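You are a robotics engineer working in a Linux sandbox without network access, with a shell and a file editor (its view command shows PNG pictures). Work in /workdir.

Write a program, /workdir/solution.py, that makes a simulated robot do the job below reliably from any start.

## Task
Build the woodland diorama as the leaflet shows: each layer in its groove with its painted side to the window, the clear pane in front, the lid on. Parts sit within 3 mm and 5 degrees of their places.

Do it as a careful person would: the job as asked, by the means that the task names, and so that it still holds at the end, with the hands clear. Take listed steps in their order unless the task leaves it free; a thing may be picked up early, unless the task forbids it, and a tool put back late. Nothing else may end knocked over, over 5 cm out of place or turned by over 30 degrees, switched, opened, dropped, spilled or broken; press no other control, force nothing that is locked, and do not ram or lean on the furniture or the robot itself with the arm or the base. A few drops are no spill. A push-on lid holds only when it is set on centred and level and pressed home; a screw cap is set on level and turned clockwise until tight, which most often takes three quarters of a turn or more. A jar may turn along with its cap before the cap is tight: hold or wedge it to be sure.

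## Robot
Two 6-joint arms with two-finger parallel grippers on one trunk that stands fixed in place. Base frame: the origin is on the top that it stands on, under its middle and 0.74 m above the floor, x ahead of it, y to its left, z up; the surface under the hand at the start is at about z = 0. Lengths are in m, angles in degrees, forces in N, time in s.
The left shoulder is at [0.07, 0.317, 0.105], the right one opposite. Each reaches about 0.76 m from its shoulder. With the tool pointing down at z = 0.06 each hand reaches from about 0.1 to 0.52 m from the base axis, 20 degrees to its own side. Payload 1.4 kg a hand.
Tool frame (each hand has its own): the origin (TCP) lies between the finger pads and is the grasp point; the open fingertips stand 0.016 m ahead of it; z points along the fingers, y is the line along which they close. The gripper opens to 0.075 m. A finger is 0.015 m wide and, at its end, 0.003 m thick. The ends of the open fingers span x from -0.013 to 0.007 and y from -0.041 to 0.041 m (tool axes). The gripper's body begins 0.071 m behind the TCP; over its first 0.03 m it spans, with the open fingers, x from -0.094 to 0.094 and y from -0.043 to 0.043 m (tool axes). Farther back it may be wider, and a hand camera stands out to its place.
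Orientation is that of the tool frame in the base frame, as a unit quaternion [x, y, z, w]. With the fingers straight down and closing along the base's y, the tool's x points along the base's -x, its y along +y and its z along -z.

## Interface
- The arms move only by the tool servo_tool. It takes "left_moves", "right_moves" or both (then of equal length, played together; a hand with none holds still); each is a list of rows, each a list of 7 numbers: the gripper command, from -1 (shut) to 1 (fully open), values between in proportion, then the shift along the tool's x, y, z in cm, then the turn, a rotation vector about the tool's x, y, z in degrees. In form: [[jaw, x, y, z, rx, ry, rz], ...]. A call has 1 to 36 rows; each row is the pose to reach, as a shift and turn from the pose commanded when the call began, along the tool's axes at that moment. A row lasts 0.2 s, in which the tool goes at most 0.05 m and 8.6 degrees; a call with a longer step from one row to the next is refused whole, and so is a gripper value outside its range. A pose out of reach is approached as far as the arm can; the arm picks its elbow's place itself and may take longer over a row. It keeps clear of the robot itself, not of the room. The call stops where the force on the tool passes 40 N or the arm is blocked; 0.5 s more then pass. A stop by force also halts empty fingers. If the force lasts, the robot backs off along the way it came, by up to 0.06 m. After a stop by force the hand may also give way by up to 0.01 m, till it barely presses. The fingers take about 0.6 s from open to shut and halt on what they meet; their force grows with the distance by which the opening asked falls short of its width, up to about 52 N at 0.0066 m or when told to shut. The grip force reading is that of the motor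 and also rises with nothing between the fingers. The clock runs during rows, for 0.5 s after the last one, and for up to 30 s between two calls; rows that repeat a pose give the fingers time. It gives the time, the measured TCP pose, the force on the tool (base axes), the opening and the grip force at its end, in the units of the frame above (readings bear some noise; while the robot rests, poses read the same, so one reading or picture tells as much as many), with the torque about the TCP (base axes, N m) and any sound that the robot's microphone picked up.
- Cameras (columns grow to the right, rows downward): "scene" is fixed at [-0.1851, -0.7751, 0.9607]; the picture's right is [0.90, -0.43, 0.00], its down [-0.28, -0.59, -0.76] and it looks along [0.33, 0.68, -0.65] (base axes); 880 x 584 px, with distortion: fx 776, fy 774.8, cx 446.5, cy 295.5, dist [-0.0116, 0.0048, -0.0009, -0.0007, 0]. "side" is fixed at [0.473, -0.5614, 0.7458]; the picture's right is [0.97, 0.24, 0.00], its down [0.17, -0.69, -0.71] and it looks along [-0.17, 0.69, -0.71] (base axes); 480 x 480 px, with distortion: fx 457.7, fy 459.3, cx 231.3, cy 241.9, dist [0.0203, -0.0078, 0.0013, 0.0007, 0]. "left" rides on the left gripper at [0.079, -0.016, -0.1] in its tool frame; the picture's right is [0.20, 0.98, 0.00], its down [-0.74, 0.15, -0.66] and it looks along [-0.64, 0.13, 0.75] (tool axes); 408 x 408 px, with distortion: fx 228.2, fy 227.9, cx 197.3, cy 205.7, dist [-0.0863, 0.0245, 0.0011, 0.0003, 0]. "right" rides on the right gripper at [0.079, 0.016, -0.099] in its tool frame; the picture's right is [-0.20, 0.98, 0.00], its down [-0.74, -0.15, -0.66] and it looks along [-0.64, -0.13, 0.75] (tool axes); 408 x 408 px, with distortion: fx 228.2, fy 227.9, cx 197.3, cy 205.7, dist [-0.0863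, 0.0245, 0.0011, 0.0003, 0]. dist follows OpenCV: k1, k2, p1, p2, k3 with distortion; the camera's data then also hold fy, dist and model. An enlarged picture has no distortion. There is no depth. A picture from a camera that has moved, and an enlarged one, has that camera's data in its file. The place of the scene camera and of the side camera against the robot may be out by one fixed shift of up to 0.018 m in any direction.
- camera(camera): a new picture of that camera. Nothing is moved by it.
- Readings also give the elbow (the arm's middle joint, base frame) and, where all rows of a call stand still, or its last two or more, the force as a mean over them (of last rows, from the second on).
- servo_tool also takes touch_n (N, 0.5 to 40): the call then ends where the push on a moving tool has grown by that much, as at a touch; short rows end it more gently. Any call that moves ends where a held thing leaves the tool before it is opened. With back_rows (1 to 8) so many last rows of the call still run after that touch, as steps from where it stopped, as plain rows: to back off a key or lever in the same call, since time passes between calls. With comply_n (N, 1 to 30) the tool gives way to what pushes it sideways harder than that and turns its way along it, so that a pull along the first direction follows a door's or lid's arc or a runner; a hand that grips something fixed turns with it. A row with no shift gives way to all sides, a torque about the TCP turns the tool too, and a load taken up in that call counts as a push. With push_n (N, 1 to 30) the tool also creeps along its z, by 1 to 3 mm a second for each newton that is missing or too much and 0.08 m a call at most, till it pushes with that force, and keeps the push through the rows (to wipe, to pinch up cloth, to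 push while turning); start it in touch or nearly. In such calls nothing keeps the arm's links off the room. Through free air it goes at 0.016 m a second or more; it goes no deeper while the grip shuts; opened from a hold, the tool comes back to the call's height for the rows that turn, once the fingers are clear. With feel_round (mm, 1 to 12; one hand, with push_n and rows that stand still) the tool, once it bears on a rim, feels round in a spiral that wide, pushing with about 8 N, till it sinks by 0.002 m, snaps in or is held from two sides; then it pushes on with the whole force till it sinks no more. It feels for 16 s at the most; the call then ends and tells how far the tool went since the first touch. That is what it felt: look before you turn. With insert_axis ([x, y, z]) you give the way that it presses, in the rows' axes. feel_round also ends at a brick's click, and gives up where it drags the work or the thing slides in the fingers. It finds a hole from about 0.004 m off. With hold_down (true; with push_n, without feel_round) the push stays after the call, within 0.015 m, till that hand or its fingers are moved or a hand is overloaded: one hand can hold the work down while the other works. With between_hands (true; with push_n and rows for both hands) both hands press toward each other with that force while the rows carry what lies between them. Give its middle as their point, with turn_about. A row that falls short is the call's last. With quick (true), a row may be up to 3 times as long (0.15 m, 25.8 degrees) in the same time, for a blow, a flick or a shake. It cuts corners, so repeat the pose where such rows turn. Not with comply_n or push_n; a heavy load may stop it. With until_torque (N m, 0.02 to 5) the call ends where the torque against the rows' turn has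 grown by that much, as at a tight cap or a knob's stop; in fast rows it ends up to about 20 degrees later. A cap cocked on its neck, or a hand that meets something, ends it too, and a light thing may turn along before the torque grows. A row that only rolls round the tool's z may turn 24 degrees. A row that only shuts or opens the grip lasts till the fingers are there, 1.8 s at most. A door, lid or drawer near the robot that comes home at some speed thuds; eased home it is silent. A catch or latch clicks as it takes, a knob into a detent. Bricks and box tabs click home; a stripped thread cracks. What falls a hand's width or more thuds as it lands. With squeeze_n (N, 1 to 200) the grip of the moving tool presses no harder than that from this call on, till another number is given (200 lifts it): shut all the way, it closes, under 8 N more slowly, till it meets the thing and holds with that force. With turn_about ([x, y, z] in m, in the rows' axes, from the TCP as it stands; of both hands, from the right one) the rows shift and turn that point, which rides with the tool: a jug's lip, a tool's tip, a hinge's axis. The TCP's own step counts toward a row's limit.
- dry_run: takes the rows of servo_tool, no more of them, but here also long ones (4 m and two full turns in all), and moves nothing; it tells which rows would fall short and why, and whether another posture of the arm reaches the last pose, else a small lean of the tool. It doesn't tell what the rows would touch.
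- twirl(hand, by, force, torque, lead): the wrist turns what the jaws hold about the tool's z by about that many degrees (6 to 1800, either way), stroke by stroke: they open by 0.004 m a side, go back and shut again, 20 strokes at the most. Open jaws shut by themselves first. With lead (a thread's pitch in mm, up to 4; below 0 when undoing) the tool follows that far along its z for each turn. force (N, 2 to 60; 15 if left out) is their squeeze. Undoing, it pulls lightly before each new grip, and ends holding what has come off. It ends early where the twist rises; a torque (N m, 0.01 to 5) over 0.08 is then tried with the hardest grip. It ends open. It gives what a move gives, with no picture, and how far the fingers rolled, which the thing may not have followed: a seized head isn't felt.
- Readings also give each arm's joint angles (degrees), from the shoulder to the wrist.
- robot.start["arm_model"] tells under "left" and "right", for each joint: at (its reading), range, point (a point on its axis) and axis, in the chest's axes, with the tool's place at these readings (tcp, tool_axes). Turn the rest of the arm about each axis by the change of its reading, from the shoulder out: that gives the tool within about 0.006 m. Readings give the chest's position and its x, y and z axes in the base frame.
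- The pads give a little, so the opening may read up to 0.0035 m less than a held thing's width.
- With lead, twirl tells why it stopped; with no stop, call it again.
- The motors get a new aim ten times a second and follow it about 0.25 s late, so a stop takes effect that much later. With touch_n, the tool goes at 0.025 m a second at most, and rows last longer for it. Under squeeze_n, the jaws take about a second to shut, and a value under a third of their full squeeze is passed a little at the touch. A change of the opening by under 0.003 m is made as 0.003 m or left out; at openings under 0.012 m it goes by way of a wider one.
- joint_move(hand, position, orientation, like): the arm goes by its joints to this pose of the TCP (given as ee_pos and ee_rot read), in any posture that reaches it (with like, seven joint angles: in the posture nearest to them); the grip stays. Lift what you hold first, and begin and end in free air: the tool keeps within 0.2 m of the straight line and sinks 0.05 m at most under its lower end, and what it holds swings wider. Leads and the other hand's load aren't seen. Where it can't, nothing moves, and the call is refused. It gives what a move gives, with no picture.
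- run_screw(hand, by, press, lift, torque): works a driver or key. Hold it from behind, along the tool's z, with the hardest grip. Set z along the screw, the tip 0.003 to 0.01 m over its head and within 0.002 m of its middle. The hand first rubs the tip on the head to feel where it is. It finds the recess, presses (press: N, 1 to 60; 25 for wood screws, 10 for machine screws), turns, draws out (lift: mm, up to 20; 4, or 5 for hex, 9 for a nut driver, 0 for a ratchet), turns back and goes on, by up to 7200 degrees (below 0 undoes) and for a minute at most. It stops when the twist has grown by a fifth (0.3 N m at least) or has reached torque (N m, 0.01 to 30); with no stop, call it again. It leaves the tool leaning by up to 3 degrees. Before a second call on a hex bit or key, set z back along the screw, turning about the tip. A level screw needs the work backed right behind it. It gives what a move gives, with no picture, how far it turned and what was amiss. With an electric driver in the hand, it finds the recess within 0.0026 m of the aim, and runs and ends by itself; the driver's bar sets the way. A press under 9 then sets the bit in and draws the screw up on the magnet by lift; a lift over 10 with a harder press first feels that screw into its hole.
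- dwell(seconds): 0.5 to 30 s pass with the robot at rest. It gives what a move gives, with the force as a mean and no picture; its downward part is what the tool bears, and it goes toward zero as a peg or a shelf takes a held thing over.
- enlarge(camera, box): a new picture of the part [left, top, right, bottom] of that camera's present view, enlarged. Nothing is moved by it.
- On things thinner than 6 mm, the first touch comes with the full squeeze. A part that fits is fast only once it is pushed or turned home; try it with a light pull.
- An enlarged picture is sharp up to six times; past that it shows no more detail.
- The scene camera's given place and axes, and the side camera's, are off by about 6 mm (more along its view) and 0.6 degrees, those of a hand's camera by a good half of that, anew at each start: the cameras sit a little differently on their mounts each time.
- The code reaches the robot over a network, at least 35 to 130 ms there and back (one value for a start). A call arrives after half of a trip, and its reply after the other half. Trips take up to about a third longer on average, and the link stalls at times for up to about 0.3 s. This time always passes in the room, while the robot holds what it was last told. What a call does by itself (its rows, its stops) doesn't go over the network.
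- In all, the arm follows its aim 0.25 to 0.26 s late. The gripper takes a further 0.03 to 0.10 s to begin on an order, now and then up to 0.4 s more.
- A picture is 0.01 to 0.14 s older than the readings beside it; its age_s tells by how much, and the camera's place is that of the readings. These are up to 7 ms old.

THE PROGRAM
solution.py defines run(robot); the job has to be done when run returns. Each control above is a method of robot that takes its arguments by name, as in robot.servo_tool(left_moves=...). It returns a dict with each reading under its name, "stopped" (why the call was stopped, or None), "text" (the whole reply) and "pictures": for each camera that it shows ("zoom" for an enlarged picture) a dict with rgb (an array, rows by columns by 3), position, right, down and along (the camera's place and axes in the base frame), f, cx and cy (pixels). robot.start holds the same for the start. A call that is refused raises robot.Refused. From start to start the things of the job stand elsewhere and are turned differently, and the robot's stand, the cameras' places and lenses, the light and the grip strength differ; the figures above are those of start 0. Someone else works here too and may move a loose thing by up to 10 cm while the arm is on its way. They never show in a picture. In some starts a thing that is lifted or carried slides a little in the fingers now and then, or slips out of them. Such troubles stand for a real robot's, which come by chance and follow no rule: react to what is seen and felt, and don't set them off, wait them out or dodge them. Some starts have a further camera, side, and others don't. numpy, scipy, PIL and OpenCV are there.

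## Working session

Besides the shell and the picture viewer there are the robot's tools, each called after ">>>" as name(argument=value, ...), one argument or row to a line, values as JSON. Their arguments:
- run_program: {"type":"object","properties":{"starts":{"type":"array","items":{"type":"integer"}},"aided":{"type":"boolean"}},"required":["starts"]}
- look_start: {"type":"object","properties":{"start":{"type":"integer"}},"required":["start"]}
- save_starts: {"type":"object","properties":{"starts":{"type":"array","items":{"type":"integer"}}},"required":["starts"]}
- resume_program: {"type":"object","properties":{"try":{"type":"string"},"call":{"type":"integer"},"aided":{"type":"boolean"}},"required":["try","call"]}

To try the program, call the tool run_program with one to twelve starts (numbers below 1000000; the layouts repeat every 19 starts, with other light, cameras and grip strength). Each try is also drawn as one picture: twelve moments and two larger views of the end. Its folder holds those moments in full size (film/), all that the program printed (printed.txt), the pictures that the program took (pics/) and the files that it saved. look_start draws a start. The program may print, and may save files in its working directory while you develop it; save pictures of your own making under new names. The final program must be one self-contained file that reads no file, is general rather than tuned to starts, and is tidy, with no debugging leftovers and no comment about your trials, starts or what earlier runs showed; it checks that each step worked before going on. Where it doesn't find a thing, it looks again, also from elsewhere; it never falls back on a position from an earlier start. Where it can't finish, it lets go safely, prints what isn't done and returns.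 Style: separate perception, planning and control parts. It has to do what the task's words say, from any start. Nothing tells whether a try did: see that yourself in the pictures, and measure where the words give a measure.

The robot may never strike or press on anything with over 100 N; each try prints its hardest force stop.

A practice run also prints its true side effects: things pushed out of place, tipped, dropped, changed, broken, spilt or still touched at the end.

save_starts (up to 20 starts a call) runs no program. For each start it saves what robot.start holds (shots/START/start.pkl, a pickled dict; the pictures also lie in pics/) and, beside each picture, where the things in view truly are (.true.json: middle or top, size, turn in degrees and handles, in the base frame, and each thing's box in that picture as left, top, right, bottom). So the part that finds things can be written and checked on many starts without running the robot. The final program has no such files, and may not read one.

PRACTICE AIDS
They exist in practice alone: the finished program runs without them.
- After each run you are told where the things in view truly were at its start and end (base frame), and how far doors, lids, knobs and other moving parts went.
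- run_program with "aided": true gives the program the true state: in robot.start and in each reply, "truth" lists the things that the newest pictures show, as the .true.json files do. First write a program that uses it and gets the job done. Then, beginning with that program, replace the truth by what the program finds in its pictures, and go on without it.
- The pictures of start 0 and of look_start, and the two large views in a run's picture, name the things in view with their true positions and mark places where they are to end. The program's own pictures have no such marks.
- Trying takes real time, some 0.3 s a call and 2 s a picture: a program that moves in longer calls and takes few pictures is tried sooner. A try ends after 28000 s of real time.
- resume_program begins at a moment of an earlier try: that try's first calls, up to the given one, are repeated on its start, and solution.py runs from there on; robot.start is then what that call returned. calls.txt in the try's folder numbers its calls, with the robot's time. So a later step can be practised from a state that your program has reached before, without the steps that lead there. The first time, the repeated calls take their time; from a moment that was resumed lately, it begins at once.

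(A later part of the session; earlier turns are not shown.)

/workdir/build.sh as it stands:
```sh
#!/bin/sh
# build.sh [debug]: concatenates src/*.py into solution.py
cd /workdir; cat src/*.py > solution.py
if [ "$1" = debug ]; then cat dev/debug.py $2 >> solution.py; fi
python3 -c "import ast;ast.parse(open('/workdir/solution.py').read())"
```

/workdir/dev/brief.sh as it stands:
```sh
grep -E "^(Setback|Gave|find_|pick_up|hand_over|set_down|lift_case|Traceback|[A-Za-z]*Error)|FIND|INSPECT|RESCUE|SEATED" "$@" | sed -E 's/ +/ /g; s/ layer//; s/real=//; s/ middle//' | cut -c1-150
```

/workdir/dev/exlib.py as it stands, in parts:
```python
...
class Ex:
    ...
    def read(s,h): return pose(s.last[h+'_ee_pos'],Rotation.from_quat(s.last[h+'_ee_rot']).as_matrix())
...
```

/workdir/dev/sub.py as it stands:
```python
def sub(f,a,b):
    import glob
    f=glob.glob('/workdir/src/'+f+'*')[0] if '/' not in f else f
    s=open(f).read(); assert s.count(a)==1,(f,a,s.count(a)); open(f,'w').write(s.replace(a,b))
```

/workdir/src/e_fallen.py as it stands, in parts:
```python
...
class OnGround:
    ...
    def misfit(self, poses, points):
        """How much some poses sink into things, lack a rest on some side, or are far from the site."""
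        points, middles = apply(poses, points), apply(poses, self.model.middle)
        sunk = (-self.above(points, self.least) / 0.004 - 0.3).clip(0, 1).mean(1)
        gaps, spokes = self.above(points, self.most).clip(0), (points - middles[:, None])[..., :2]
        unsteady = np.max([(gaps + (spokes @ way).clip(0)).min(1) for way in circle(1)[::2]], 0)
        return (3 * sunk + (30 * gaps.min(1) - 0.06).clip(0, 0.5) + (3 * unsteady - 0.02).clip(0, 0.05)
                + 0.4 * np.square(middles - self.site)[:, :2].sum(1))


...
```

```bash
cd /workdir && python - <<'EOF'
exec(open('/workdir/dev/sub.py').read())
sub('e_f','0.4 * np.square(middles - self.site)[:, :2].sum(1))','9 * np.square(middles - self.site)[:, :2].sum(1) ** 2)')
EOF
./build.sh debug
```

```text
(no output)
```

>>> run_program(
  starts=[245,246,247,248,249,250,252,253,254,270],
)

```text
start 245: the program ran to its end; ended at 613 s after 367 calls; force stops 0; side effects: none; picture: runs/041_start245/film.png
truly, at the start (base frame, m): diorama case middle [0.235, -0.207, 0.062], turned -113.0 degrees; blue sky layer middle [0.333, 0.122, 0.058], turned -89.0 degrees; purple mountain layer middle [0.198, 0.12, 0.058], turned -89.0 degrees; teal hill layer middle [0.211, -0.445, 0.058], turned -104.0 degrees; green fir layer middle [0.423, 0.123, 0.058], turned -89.0 degrees; yellow fence layer middle [0.288, 0.121, 0.058], turned -89.0 degrees; red toadstool layer middle [0.378, 0.122, 0.058], turned -89.0 degrees; black bough layer middle [0.243, 0.12, 0.058], turned -89.0 degrees; clear pane middle [0.17, -0.435, 0.058], turned -104.0 degrees; skylight lid middle [0.329, -0.475, 0.036], turned -104.0 degrees; diorama leaflet middle [0.573, -0.164, 0.133], turned -88.0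 degrees; ledger paper pad middle [0.58, 0.31, 0.006], turned -93.0 degrees; layer rack middle [0.311, 0.121, 0.014], turned -89.0 degrees; lid board middle [0.288, -0.465, 0.014], turned -104.0 degrees; floral paper pad middle [0.58, -0.575, 0.006], turned -88.0 degrees
truly, at the end (base frame, m): diorama case middle [0.235, -0.207, 0.062], turned -113.0 degrees; blue sky layer middle [0.3, -0.235, 0.072], turned -113.0 degrees; purple mountain layer middle [0.282, -0.225, 0.072], turned -113.0 degrees; teal hill layer middle [0.263, -0.218, 0.072], turned -113.0 degrees; green fir layer middle [0.245, -0.21, 0.072], turned -113.0 degrees; yellow fence layer middle [0.227, -0.202, 0.072], turned -113.0 degrees; red toadstool layer middle [0.208, -0.194, 0.072], turned -113.0 degrees; black bough layer middle [0.189, -0.187, 0.072], turned -113.0 degrees; clear pane middle [0.171, -0.179, 0.072], turned -113.0 degrees; skylight lid middle [0.234, -0.207, 0.125], turned -113.0 degrees; lid board middle [0.288, -0.465, 0.014], turned -104.0 degrees; diorama leaflet middle [0.573, -0.164, 0.133], turned -88.0 degrees; layer rack middle [0.312, 0.121, 0.014], turned -89.0 degrees; ledger paper pad middle [0.58, 0.31, 0.006], turned -93.0 degrees; floral paper pad middle [0.58, -0.575, 0.006], turned -88.0 degrees
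done=9 real=840 cpu=104 calls=367 blue layer caught on rim. | clear pane caught on rim. | clear pane caught on rim. | clear pane caught on rim.

start 246: the program ran to its end; ended at 524 s after 303 calls; force stops 0; side effects: none; picture: runs/041_start246/film.png
truly, at the start (base frame, m): diorama case middle [0.276, -0.21, 0.062], turned -79.0 degrees; blue sky layer middle [0.268, 0.081, 0.058], turned -102.0 degrees; purple mountain layer middle [0.136, 0.11, 0.058], turned -102.0 degrees; teal hill layer middle [0.208, -0.484, 0.058], turned -80.0 degrees; green fir layer middle [0.356, 0.062, 0.058], turned -102.0 degrees; yellow fence layer middle [0.224, 0.091, 0.058], turned -102.0 degrees; red toadstool layer middle [0.312, 0.071, 0.058], turned -102.0 degrees; black bough layer middle [0.18, 0.1, 0.058], turned -102.0 degrees; clear pane middle [0.166, -0.491, 0.058], turned -80.0 degrees; skylight lid middle [0.328, -0.463, 0.036], turned -80.0 degrees; diorama leaflet middle [0.559, -0.2, 0.133], turned -90.0 degrees; ledger paper pad middle [0.58, 0.31, 0.006], turned -93.0 degrees; lid board middle [0.287, -0.47, 0.014], turned -80.0 degrees; layer rack middle [0.246, 0.086, 0.014], turned -102.0 degrees; floral paper pad middle [0.58, -0.575, 0.006], turned -88.0 degrees
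truly, at the end (base frame, m): diorama case middle [0.276, -0.21, 0.062], turned -79.0 degrees; blue sky layer middle [0.345, -0.195, 0.072], turned -79.0 degrees; purple mountain layer middle [0.326, -0.2, 0.072], turned -79.0 degrees; teal hill layer middle [0.306, -0.205, 0.072], turned -79.0 degrees; green fir layer middle [0.286, -0.207, 0.072], turned -79.0 degrees; yellow fence layer middle [0.267, -0.211, 0.072], turned -79.0 degrees; red toadstool layer middle [0.247, -0.216, 0.072], turned -79.0 degrees; black bough layer middle [0.227, -0.219, 0.072], turned -79.0 degrees; clear pane middle [0.208, -0.223, 0.072], turned -79.0 degrees; skylight lid middle [0.276, -0.21, 0.125], turned -79.0 degrees; lid board middle [0.287, -0.47, 0.014], turned -80.0 degrees; diorama leaflet middle [0.559, -0.2, 0.133], turned -90.0 degrees; ledger paper pad middle [0.58, 0.31, 0.006], turned -93.0 degrees; layer rack middle [0.247, 0.086, 0.014], turned -102.0 degrees; floral paper pad middle [0.58, -0.575, 0.006], turned -88.0 degrees
done=9 real=734 cpu=97 calls=303

start 247: the program ran to its end; ended at 513 s after 294 calls; force stops 0; side effects: none; picture: runs/041_start247/film.png
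truly, at the start (base frame, m): diorama case middle [0.358, 0.141, 0.062], turned -93.0 degrees; blue sky layer middle [0.339, 0.395, 0.058], turned -103.0 degrees; purple mountain layer middle [0.207, 0.426, 0.058], turned -103.0 degrees; teal hill layer middle [0.258, -0.196, 0.058], turned -106.0 degrees; green fir layer middle [0.426, 0.375, 0.058], turned -103.0 degrees; yellow fence layer middle [0.295, 0.406, 0.058], turned -103.0 degrees; red toadstool layer middle [0.383, 0.385, 0.058], turned -103.0 degrees; black bough layer middle [0.251, 0.416, 0.058], turned -103.0 degrees; clear pane middle [0.218, -0.185, 0.058], turned -106.0 degrees; skylight lid middle [0.375, -0.229, 0.036], turned -106.0 degrees; lid board middle [0.335, -0.218, 0.014], turned -106.0 degrees; layer rack middle [0.317, 0.4, 0.014], turned -103.0 degrees; floral paper pad middle [0.63, -0.325, 0.006], turned -88.0 degrees; door lever middle [-0.111, 0.772, 0.281], turned to -0.0 degrees (shut 0.0, open 40.0); diorama leaflet middle [0.633, 0.05, 0.133], turned -90.0 degrees
truly, at the end (base frame, m): diorama case middle [0.358, 0.141, 0.062], turned -93.0 degrees; blue sky layer middle [0.428, 0.138, 0.072], turned -93.0 degrees; purple mountain layer middle [0.408, 0.139, 0.072], turned -93.0 degrees; teal hill layer middle [0.389, 0.139, 0.072], turned -93.0 degrees; green fir layer middle [0.368, 0.142, 0.072], turned -93.0 degrees; yellow fence layer middle [0.349, 0.141, 0.072], turned -93.0 degrees; red toadstool layer middle [0.328, 0.143, 0.072], turned -93.0 degrees; black bough layer middle [0.309, 0.144, 0.072], turned -93.0 degrees; clear pane middle [0.288, 0.145, 0.072], turned -93.0 degrees; skylight lid middle [0.358, 0.142, 0.125], turned -93.0 degrees; layer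 rack middle [0.317, 0.4, 0.014], turned -103.0 degrees; lid board middle [0.335, -0.218, 0.014], turned -106.0 degrees; floral paper pad middle [0.63, -0.325, 0.006], turned -88.0 degrees; ledger paper pad middle [0.63, 0.56, 0.006], turned -93.0 degrees; diorama leaflet middle [0.633, 0.05, 0.133], turned -90.0 degrees
truly, parts that move: door lever turns from 0 (shut) to 40 (open) degrees: -0 at the start, -0 to -0 on the way, -0 at the end
done=9 real=717 cpu=101 calls=294 clear pane caught on rim.

start 248: the program ran to its end; ended at 1287 s after 574 calls; force stops 0; side effects: none; picture: runs/041_start248/film.png
truly, at the start (base frame, m): diorama case middle [0.3, 0.125, 0.062], turned -66.0 degrees; blue sky layer middle [0.333, 0.415, 0.058], turned -97.0 degrees; purple mountain layer middle [0.199, 0.431, 0.058], turned -97.0 degrees; teal hill layer middle [0.269, -0.213, 0.058], turned -96.0 degrees; green fir layer middle [0.423, 0.404, 0.058], turned -97.0 degrees; yellow fence layer middle [0.289, 0.42, 0.058], turned -97.0 degrees; red toadstool layer middle [0.378, 0.409, 0.058], turned -97.0 degrees; black bough layer middle [0.244, 0.426, 0.058], turned -97.0 degrees; clear pane middle [0.228, -0.209, 0.058], turned -96.0 degrees; skylight lid middle [0.391, -0.226, 0.036], turned -96.0 degrees; lid board middle [0.349, -0.222, 0.014], turned -96.0 degrees; layer rack middle [0.311, 0.418, 0.014], turned -97.0 degrees; floral paper pad middle [0.63, -0.325, 0.006], turned -88.0 degrees; door lever middle [-0.111, 0.772, 0.281], turned to -0.0 degrees (shut 0.0, open 40.0); diorama leaflet middle [0.622, 0.05, 0.133], turned -89.0 degrees
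truly, at the end (base frame, m): diorama case middle [0.3, 0.125, 0.062], turned -66.0 degrees; blue sky layer middle [0.364, 0.153, 0.072], turned -66.0 degrees; purple mountain layer middle [0.346, 0.146, 0.072], turned -66.0 degrees; teal hill layer middle [0.328, 0.137, 0.072], turned -66.0 degrees; green fir layer middle [0.309, 0.13, 0.072], turned -66.0 degrees; yellow fence layer middle [0.291, 0.121, 0.072], turned -66.0 degrees; red toadstool layer middle [0.273, 0.113, 0.072], turned -66.0 degrees; black bough layer middle [0.254, 0.105, 0.072], turned -66.0 degrees; clear pane middle [0.236, 0.098, 0.072], turned -66.0 degrees; skylight lid middle [0.334, -0.168, 0.036], turned 87.0 degrees; layer rack middle [0.311, 0.418, 0.014], turned -97.0 degrees; lid board middle [0.349, -0.222, 0.014], turned -96.0 degrees; floral paper pad middle [0.63, -0.325, 0.006], turned -88.0 degrees; ledger paper pad middle [0.63, 0.56, 0.006], turned -93.0 degrees
truly, parts that move: door lever turns from 0 (shut) to 40 (open) degrees: -0 at the start, -0 to -0 on the way, -0 at the end
done=8 real=1513 cpu=379 calls=574 m. | stopped in row 11 (right hand): held thing left tool; comman | no grip takes lid to its place. | no grip takes lid to its place. | no grip takes lid to its place. | no grip takes lid to its place. | no grip takes lid to its place. | no grip takes lid to its place. | no grip takes lid to its place. | no grip takes lid to its place. | no grip takes lid to its place. | no grip takes lid to its place. | no grip takes lid to its place. | Gave up: lid could not be put in place. Not in place: lid.

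start 249: the program ran to its end; ended at 570 s after 297 calls; force stops 0; side effects: none; picture: runs/041_start249/film.png
truly, at the start (base frame, m): diorama case middle [0.261, -0.261, 0.062], turned -119.0 degrees; blue sky layer middle [0.265, 0.12, 0.058], turned -87.0 degrees; purple mountain layer middle [0.13, 0.114, 0.058], turned -87.0 degrees; teal hill layer middle [0.151, -0.528, 0.058], turned -92.0 degrees; green fir layer middle [0.355, 0.125, 0.058], turned -87.0 degrees; yellow fence layer middle [0.22, 0.118, 0.058], turned -87.0 degrees; red toadstool layer middle [0.31, 0.122, 0.058], turned -87.0 degrees; black bough layer middle [0.175, 0.116, 0.058], turned -87.0 degrees; clear pane middle [0.109, -0.527, 0.058], turned -92.0 degrees; skylight lid middle [0.273, -0.533, 0.036], turned -92.0 degrees; diorama leaflet middle [0.519, -0.247, 0.133], turned -93.0 degrees; ledger paper pad middle [0.53, 0.26, 0.006], turned -93.0 degrees; layer rack middle [0.243, 0.119, 0.014], turned -87.0 degrees; lid board middle [0.231, -0.532, 0.014], turned -92.0 degrees; floral paper pad middle [0.53, -0.625, 0.006], turned -88.0 degrees
truly, at the end (base frame, m): diorama case middle [0.261, -0.261, 0.062], turned -119.0 degrees; blue sky layer middle [0.323, -0.295, 0.072], turned -119.0 degrees; purple mountain layer middle [0.305, -0.286, 0.072], turned -119.0 degrees; teal hill layer middle [0.287, -0.275, 0.072], turned -119.0 degrees; green fir layer middle [0.27, -0.265, 0.072], turned -118.0 degrees; yellow fence layer middle [0.253, -0.257, 0.072], turned -119.0 degrees; red toadstool layer middle [0.236, -0.246, 0.072], turned -119.0 degrees; black bough layer middle [0.218, -0.237, 0.072], turned -119.0 degrees; clear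 pane middle [0.2, -0.226, 0.072], turned -119.0 degrees; skylight lid middle [0.261, -0.261, 0.125], turned -119.0 degrees; diorama leaflet middle [0.519, -0.247, 0.133], turned -93.0 degrees; ledger paper pad middle [0.53, 0.26, 0.006], turned -93.0 degrees; lid board middle [0.231, -0.532, 0.014], turned -92.0 degrees; layer rack middle [0.243, 0.119, 0.014], turned -87.0 degrees; floral paper pad middle [0.53, -0.625, 0.006], turned -88.0 degrees
done=9 real=761 cpu=95 calls=297

start 250: the program ran to its end; ended at 602 s after 335 calls; force stops 0; side effects: none; picture: runs/041_start250/film.png
truly, at the start (base frame, m): diorama case middle [0.274, 0.119, 0.062], turned -62.0 degrees; blue sky layer middle [0.36, 0.37, 0.058], turned -86.0 degrees; purple mountain layer middle [0.226, 0.361, 0.058], turned -86.0 degrees; teal hill layer middle [0.258, -0.228, 0.058], turned -79.0 degrees; green fir layer middle [0.45, 0.376, 0.058], turned -86.0 degrees; yellow fence layer middle [0.315, 0.367, 0.058], turned -86.0 degrees; red toadstool layer middle [0.405, 0.373, 0.058], turned -86.0 degrees; black bough layer middle [0.27, 0.364, 0.058], turned -86.0 degrees; clear pane middle [0.217, -0.236, 0.058], turned -79.0 degrees; skylight lid middle [0.378, -0.205, 0.036], turned -79.0 degrees; lid board middle [0.337, -0.213, 0.014], turned -79.0 degrees; layer rack middle [0.338, 0.368, 0.014], turned -86.0 degrees; floral paper pad middle [0.63, -0.325, 0.006], turned -88.0 degrees; door lever middle [-0.111, 0.772, 0.281], turned to -0.0 degrees (shut 0.0, open 40.0)
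truly, at the end (base frame, m): diorama case middle [0.219, 0.106, 0.062], turned -60.0 degrees; blue sky layer middle [0.28, 0.141, 0.072], turned -60.0 degrees; purple mountain layer middle [0.263, 0.131, 0.072], turned -60.0 degrees; teal hill layer middle [0.245, 0.122, 0.072], turned -60.0 degrees; green fir layer middle [0.228, 0.111, 0.072], turned -60.0 degrees; yellow fence layer middle [0.211, 0.101, 0.072], turned -60.0 degrees; red toadstool layer middle [0.193, 0.092, 0.072], turned -60.0 degrees; black bough layer middle [0.176, 0.081, 0.072], turned -60.0 degrees; clear pane middle [0.158, 0.071, 0.072], turned -60.0 degrees; skylight lid middle [0.219, 0.105, 0.125], turned -60.0 degrees; layer rack middle [0.338, 0.368, 0.014], turned -86.0 degrees; lid board middle [0.337, -0.213, 0.014], turned -79.0 degrees; diorama leaflet middle [0.618, 0.158, 0.133], turned -93.0 degrees; floral paper pad middle [0.63, -0.325, 0.006], turned -88.0 degrees; ledger paper pad middle [0.63, 0.56, 0.006], turned -93.0 degrees
truly, parts that move: door lever turns from 0 (shut) to 40 (open) degrees: -0 at the start, -0 to -0 on the way, -0 at the end
done=9 real=875 cpu=166 calls=335 case is not where it was expected. | case is not where it was expected. | case is not where it was expected.

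start 252: the program ran to its end; ended at 510 s after 281 calls; force stops 0; side effects: none; picture: runs/041_start252/film.png
truly, at the start (base frame, m): diorama case middle [0.275, -0.209, 0.062], turned -79.0 degrees; blue sky layer middle [0.294, 0.157, 0.058], turned -82.0 degrees; purple mountain layer middle [0.16, 0.138, 0.058], turned -82.0 degrees; teal hill layer middle [0.191, -0.445, 0.058], turned -98.0 degrees; green fir layer middle [0.383, 0.17, 0.058], turned -82.0 degrees; yellow fence layer middle [0.249, 0.151, 0.058], turned -82.0 degrees; red toadstool layer middle [0.338, 0.163, 0.058], turned -82.0 degrees; black bough layer middle [0.205, 0.145, 0.058], turned -82.0 degrees; clear pane middle [0.149, -0.439, 0.058], turned -98.0 degrees; skylight lid middle [0.311, -0.462, 0.036], turned -98.0 degrees; diorama leaflet middle [0.577, -0.165, 0.133], turned -88.0 degrees; ledger paper pad middle [0.58, 0.31, 0.006], turned -93.0 degrees; layer rack middle [0.272, 0.154, 0.014], turned -82.0 degrees; lid board middle [0.27, -0.456, 0.014], turned -98.0 degrees; floral paper pad middle [0.58, -0.575, 0.006], turned -88.0 degrees
truly, at the end (base frame, m): diorama case middle [0.275, -0.209, 0.062], turned -79.0 degrees; blue sky layer middle [0.344, -0.196, 0.072], turned -79.0 degrees; purple mountain layer middle [0.324, -0.2, 0.072], turned -79.0 degrees; teal hill layer middle [0.304, -0.203, 0.072], turned -79.0 degrees; green fir layer middle [0.285, -0.207, 0.072], turned -79.0 degrees; yellow fence layer middle [0.265, -0.211, 0.072], turned -79.0 degrees; red toadstool layer middle [0.246, -0.216, 0.072], turned -79.0 degrees; black bough layer middle [0.226, -0.219, 0.072], turned -79.0 degrees; clear pane middle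 [0.206, -0.222, 0.072], turned -79.0 degrees; skylight lid middle [0.275, -0.21, 0.125], turned -79.0 degrees; lid board middle [0.27, -0.456, 0.014], turned -98.0 degrees; layer rack middle [0.272, 0.154, 0.014], turned -82.0 degrees; diorama leaflet middle [0.577, -0.165, 0.133], turned -88.0 degrees; ledger paper pad middle [0.58, 0.31, 0.006], turned -93.0 degrees; floral paper pad middle [0.58, -0.575, 0.006], turned -88.0 degrees
done=9 real=698 cpu=87 calls=281

start 253: the program ran to its end; ended at 517 s after 279 calls; force stops 0; side effects: none; picture: runs/041_start253/film.png
truly, at the start (base frame, m): diorama case middle [0.365, 0.133, 0.062], turned -93.0 degrees; blue sky layer middle [0.355, 0.412, 0.058], turned -103.0 degrees; purple mountain layer middle [0.224, 0.443, 0.058], turned -103.0 degrees; teal hill layer middle [0.253, -0.211, 0.058], turned -109.0 degrees; green fir layer middle [0.443, 0.391, 0.058], turned -103.0 degrees; yellow fence layer middle [0.312, 0.423, 0.058], turned -103.0 degrees; red toadstool layer middle [0.399, 0.401, 0.058], turned -103.0 degrees; black bough layer middle [0.268, 0.432, 0.058], turned -103.0 degrees; clear pane middle [0.213, -0.198, 0.058], turned -109.0 degrees; skylight lid middle [0.369, -0.25, 0.036], turned -109.0 degrees; lid board middle [0.329, -0.237, 0.014], turned -109.0 degrees; floral paper pad middle [0.63, -0.325, 0.006], turned -88.0 degrees; layer rack middle [0.334, 0.417, 0.014], turned -103.0 degrees; door lever middle [-0.111, 0.772, 0.281], turned to -0.0 degrees (shut 0.0, open 40.0)
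truly, at the end (base frame, m): diorama case middle [0.365, 0.133, 0.062], turned -93.0 degrees; blue sky layer middle [0.435, 0.13, 0.072], turned -93.0 degrees; purple mountain layer middle [0.415, 0.131, 0.072], turned -93.0 degrees; teal hill layer middle [0.395, 0.131, 0.072], turned -93.0 degrees; green fir layer middle [0.375, 0.134, 0.072], turned -93.0 degrees; yellow fence layer middle [0.355, 0.133, 0.072], turned -93.0 degrees; red toadstool layer middle [0.335, 0.134, 0.072], turned -93.0 degrees; black bough layer middle [0.315, 0.137, 0.072], turned -93.0 degrees; clear pane middle [0.295, 0.137, 0.072], turned -93.0 degrees; skylight lid middle [0.364, 0.133, 0.125], turned -93.0 degrees; layer rack middle [0.334, 0.417, 0.014], turned -103.0 degrees; lid board middle [0.329, -0.237, 0.014], turned -109.0 degrees; floral paper pad middle [0.63, -0.325, 0.006], turned -88.0 degrees; diorama leaflet middle [0.632, 0.094, 0.133], turned -90.0 degrees; ledger paper pad middle [0.63, 0.56, 0.006], turned -93.0 degrees
truly, parts that move: door lever turns from 0 (shut) to 40 (open) degrees: -0 at the start, -0 to -0 on the way, -0 at the end
done=9 real=708 cpu=96 calls=279

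start 254: the program ran to its end; ended at 581 s after 321 calls; force stops 0; side effects: none; picture: runs/041_start254/film.png
truly, at the start (base frame, m): diorama case middle [0.283, -0.258, 0.062], turned -82.0 degrees; blue sky layer middle [0.248, 0.076, 0.058], turned -81.0 degrees; purple mountain layer middle [0.115, 0.055, 0.058], turned -81.0 degrees; teal hill layer middle [0.186, -0.538, 0.058], turned -89.0 degrees; green fir layer middle [0.337, 0.091, 0.058], turned -81.0 degrees; yellow fence layer middle [0.204, 0.069, 0.058], turned -81.0 degrees; red toadstool layer middle [0.293, 0.083, 0.058], turned -81.0 degrees; black bough layer middle [0.159, 0.062, 0.058], turned -81.0 degrees; clear pane middle [0.144, -0.539, 0.058], turned -89.0 degrees; skylight lid middle [0.308, -0.536, 0.036], turned -89.0 degrees; diorama leaflet middle [0.525, -0.24, 0.133], turned -90.0 degrees; ledger paper pad middle [0.53, 0.26, 0.006], turned -93.0 degrees; layer rack middle [0.227, 0.073, 0.014], turned -81.0 degrees; lid board middle [0.266, -0.537, 0.014], turned -89.0 degrees; floral paper pad middle [0.53, -0.625, 0.006], turned -88.0 degrees
truly, at the end (base frame, m): diorama case middle [0.283, -0.258, 0.062], turned -82.0 degrees; blue sky layer middle [0.352, -0.248, 0.072], turned -82.0 degrees; purple mountain layer middle [0.332, -0.251, 0.072], turned -82.0 degrees; teal hill layer middle [0.313, -0.255, 0.072], turned -82.0 degrees; green fir layer middle [0.293, -0.256, 0.072], turned -82.0 degrees; yellow fence layer middle [0.273, -0.26, 0.072], turned -82.0 degrees; red toadstool layer middle [0.254, -0.262, 0.072], turned -82.0 degrees; black bough layer middle [0.234, -0.264, 0.072], turned -82.0 degrees; clear pane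 middle [0.214, -0.267, 0.072], turned -82.0 degrees; skylight lid middle [0.282, -0.258, 0.125], turned -82.0 degrees; diorama leaflet middle [0.525, -0.24, 0.133], turned -90.0 degrees; ledger paper pad middle [0.53, 0.26, 0.006], turned -93.0 degrees; lid board middle [0.266, -0.537, 0.014], turned -89.0 degrees; layer rack middle [0.227, 0.073, 0.014], turned -81.0 degrees; floral paper pad middle [0.53, -0.625, 0.006], turned -88.0 degrees
done=9 real=788 cpu=89 calls=321

start 270: the program ran to its end; ended at 882 s after 263 calls; force stops 0; side effects: none; picture: runs/041_start270/film.png
truly, at the start (base frame, m): diorama case middle [0.396, -0.097, 0.082], turned 99.0 degrees; blue sky layer middle [0.304, 0.103, 0.058], turned -105.0 degrees; purple mountain layer middle [0.174, 0.138, 0.058], turned -105.0 degrees; teal hill layer middle [0.226, -0.435, 0.058], turned -87.0 degrees; green fir layer middle [0.392, 0.081, 0.058], turned -105.0 degrees; yellow fence layer middle [0.261, 0.115, 0.058], turned -105.0 degrees; red toadstool layer middle [0.348, 0.092, 0.058], turned -105.0 degrees; black bough layer middle [0.217, 0.126, 0.058], turned -105.0 degrees; clear pane middle [0.184, -0.437, 0.058], turned -87.0 degrees; skylight lid middle [0.348, -0.429, 0.036], turned -87.0 degrees; lid board middle [0.306, -0.431, 0.014], turned -87.0 degrees; ledger paper pad middle [0.58, 0.31, 0.006], turned -93.0 degrees; layer rack middle [0.283, 0.109, 0.014], turned -105.0 degrees; floral paper pad middle [0.58, -0.575, 0.006], turned -88.0 degrees
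truly, at the end (base frame, m): diorama case middle [0.279, -0.175, 0.062], turned -89.0 degrees; blue sky layer middle [0.304, 0.103, 0.058], turned -105.0 degrees; purple mountain layer middle [0.174, 0.138, 0.058], turned -105.0 degrees; teal hill layer middle [0.226, -0.435, 0.058], turned -87.0 degrees; green fir layer middle [0.392, 0.081, 0.058], turned -105.0 degrees; yellow fence layer middle [0.261, 0.115, 0.058], turned -105.0 degrees; red toadstool layer middle [0.348, 0.092, 0.058], turned -105.0 degrees; black bough layer middle [0.217, 0.126, 0.058], turned -105.0 degrees; clear pane middle [0.184, -0.437, 0.058], turned -87.0 degrees; skylight lid middle [0.348, -0.429, 0.036], turned -87.0 degrees; lid board middle [0.306, -0.431, 0.014], turned -87.0 degrees; diorama leaflet middle [0.604, -0.22, 0.133], turned -90.0 degrees; ledger paper pad middle [0.58, 0.31, 0.006], turned -93.0 degrees; layer rack middle [0.283, 0.109, 0.014], turned -105.0 degrees; floral paper pad middle [0.58, -0.575, 0.006], turned -88.0 degrees
done=0 real=1275 cpu=545 calls=263  blue layer is not where it was expected. | no grip takes blue layer to its place. | rack is not to be found. | no grip takes blue layer to its place. | no grip takes blue layer to its place. | no grip takes blue layer to its place. | no grip takes blue layer to its place. | no grip takes blue layer to its place. | no grip takes blue layer to its place. | no grip takes blue layer to its place. | no grip takes blue layer to its place. | Gave up: blue layer could not be put in place. Not in place:
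```

```bash
cd /workdir && ls && wc -l src/*.py
```

```text
build.sh
dev
old
pics
runs
shots
solution.py
src
start0
truths.txt
v
   131 src/a_geometry.py
   107 src/b_kin.py
   196 src/c_kit.py
    83 src/d_view.py
   262 src/e_edges.py
   212 src/e_fallen.py
   211 src/f_world.py
   159 src/g_eyes.py
   469 src/h_plan.py
   184 src/h_rescue.py
    65 src/h_upright.py
   115 src/i_arms.py
   223 src/j_scout.py
   178 src/k_hands.py
   126 src/l_job.py
  2721 total
```

```bash
cd /workdir && sh dev/brief.sh runs/041_start270/debug.txt | head -120
```

```text
find_fallen ['case'] t=83.2 235 call=16
 FIND#0 case OnGround 4 score 0.05 [394.9 -92.5 67.7] y [0.92, -0.39, -0.04] z [-0.02, 0.07, -1.0]
 FIND#1 case OnGround 8 score 0.03 [403.5 -99.5 99.1] y [0.07, 0.75, 0.66] z [0.08, 0.66, -0.75]
 FIND#2 case OnGround 4 score 0.06 [401.6 -96. 81.7] y [-0.89, 0.46, 0.03] z [-0.46, -0.89, -0.06]
 FIND#3 case OnGround 8 score 0.04 [ 400.4 -100.5 82.6] y [0.87, -0.49, -0.01] z [-0.49, -0.86, -0.13]
 INSPECT case [ 4.8 5.1 2.5 -0.4 0.3 -0.4]
 RESCUE case 3.8 right tip[-67 -7 74] pitch12
pick_up [] t=379.9 661 call=89
set_down ['case'] t=408.8 685 call=106
find_fallen ['case'] t=430.9 709 call=111
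 FIND#4 case OnGround 4 score 0.15 [ 286. -182.5 56.1] y [1.0, 0.05, 0.01] z [-0.01, 0.03, 1.0]
 FIND#5 case OnGround 8 score 0.22 [ 285.2 -181.9 59.7] y [1.0, 0.03, -0.0] z [0.0, 0.0, 1.0]
 INSPECT case [0.2 0.5 0. 0. 0. 0.2]
Setback: the blue is not where it was expected.
Setback: the blue is not where it was expected.
find_fallen ['blue'] t=586.6 900 call=162
 FIND#6 blue OnGround 4 score 0.02 [537.1 259.4 3.4] y [0.03, -0.02, -1.0] z [1.0, -0.04, 0.03]
 FIND#7 blue OnGround 8 score 0.02 [537.4 255.8 4.6] y [0.04, -0.02, -1.0] z [1.0, -0.01, 0.04]
 FIND#8 blue OnGround 4 score 0.05 [544.3 240.1 4.7] y [0.01, -0.06, -1.0] z [0.01, 1.0, -0.06]
 FIND#9 blue OnGround 8 score 0.04 [544.7 240. 4.4] y [0.01, -0.05, -1.0] z [0.01, 1.0, -0.05]
 FIND#10 blue OnGround 4 score 0.08 [311.8 104.5 58.1] y [0.96, -0.26, 0.07] z [-0.07, 0.01, 1.0]
 FIND#11 blue OnGround 8 score 0.06 [314.6 114.4 58.3] y [0.97, -0.24, 0.08] z [-0.07, 0.05, 1.0]
 INSPECT case [-13.1 -15.2 0. 0. 0. -1.4]
Setback: no grip takes the blue to its place.
find_standing ['rack'] t=804.5 1168 call=218
Setback: the rack is not to be found.
Setback: no grip takes the blue to its place.
Setback: no grip takes the blue to its place.
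Setback: no grip takes the blue to its place.
Setback: no grip takes the blue to its place.
Setback: no grip takes the blue to its place.
Setback: no grip takes the blue to its place.
Setback: no grip takes the blue to its place.
Setback: no grip takes the blue to its place.
Gave up: the blue could not be put in place. Not in place: blue layer, purple layer, teal layer, green layer, yellow layer, red layer, black layer, cl
```

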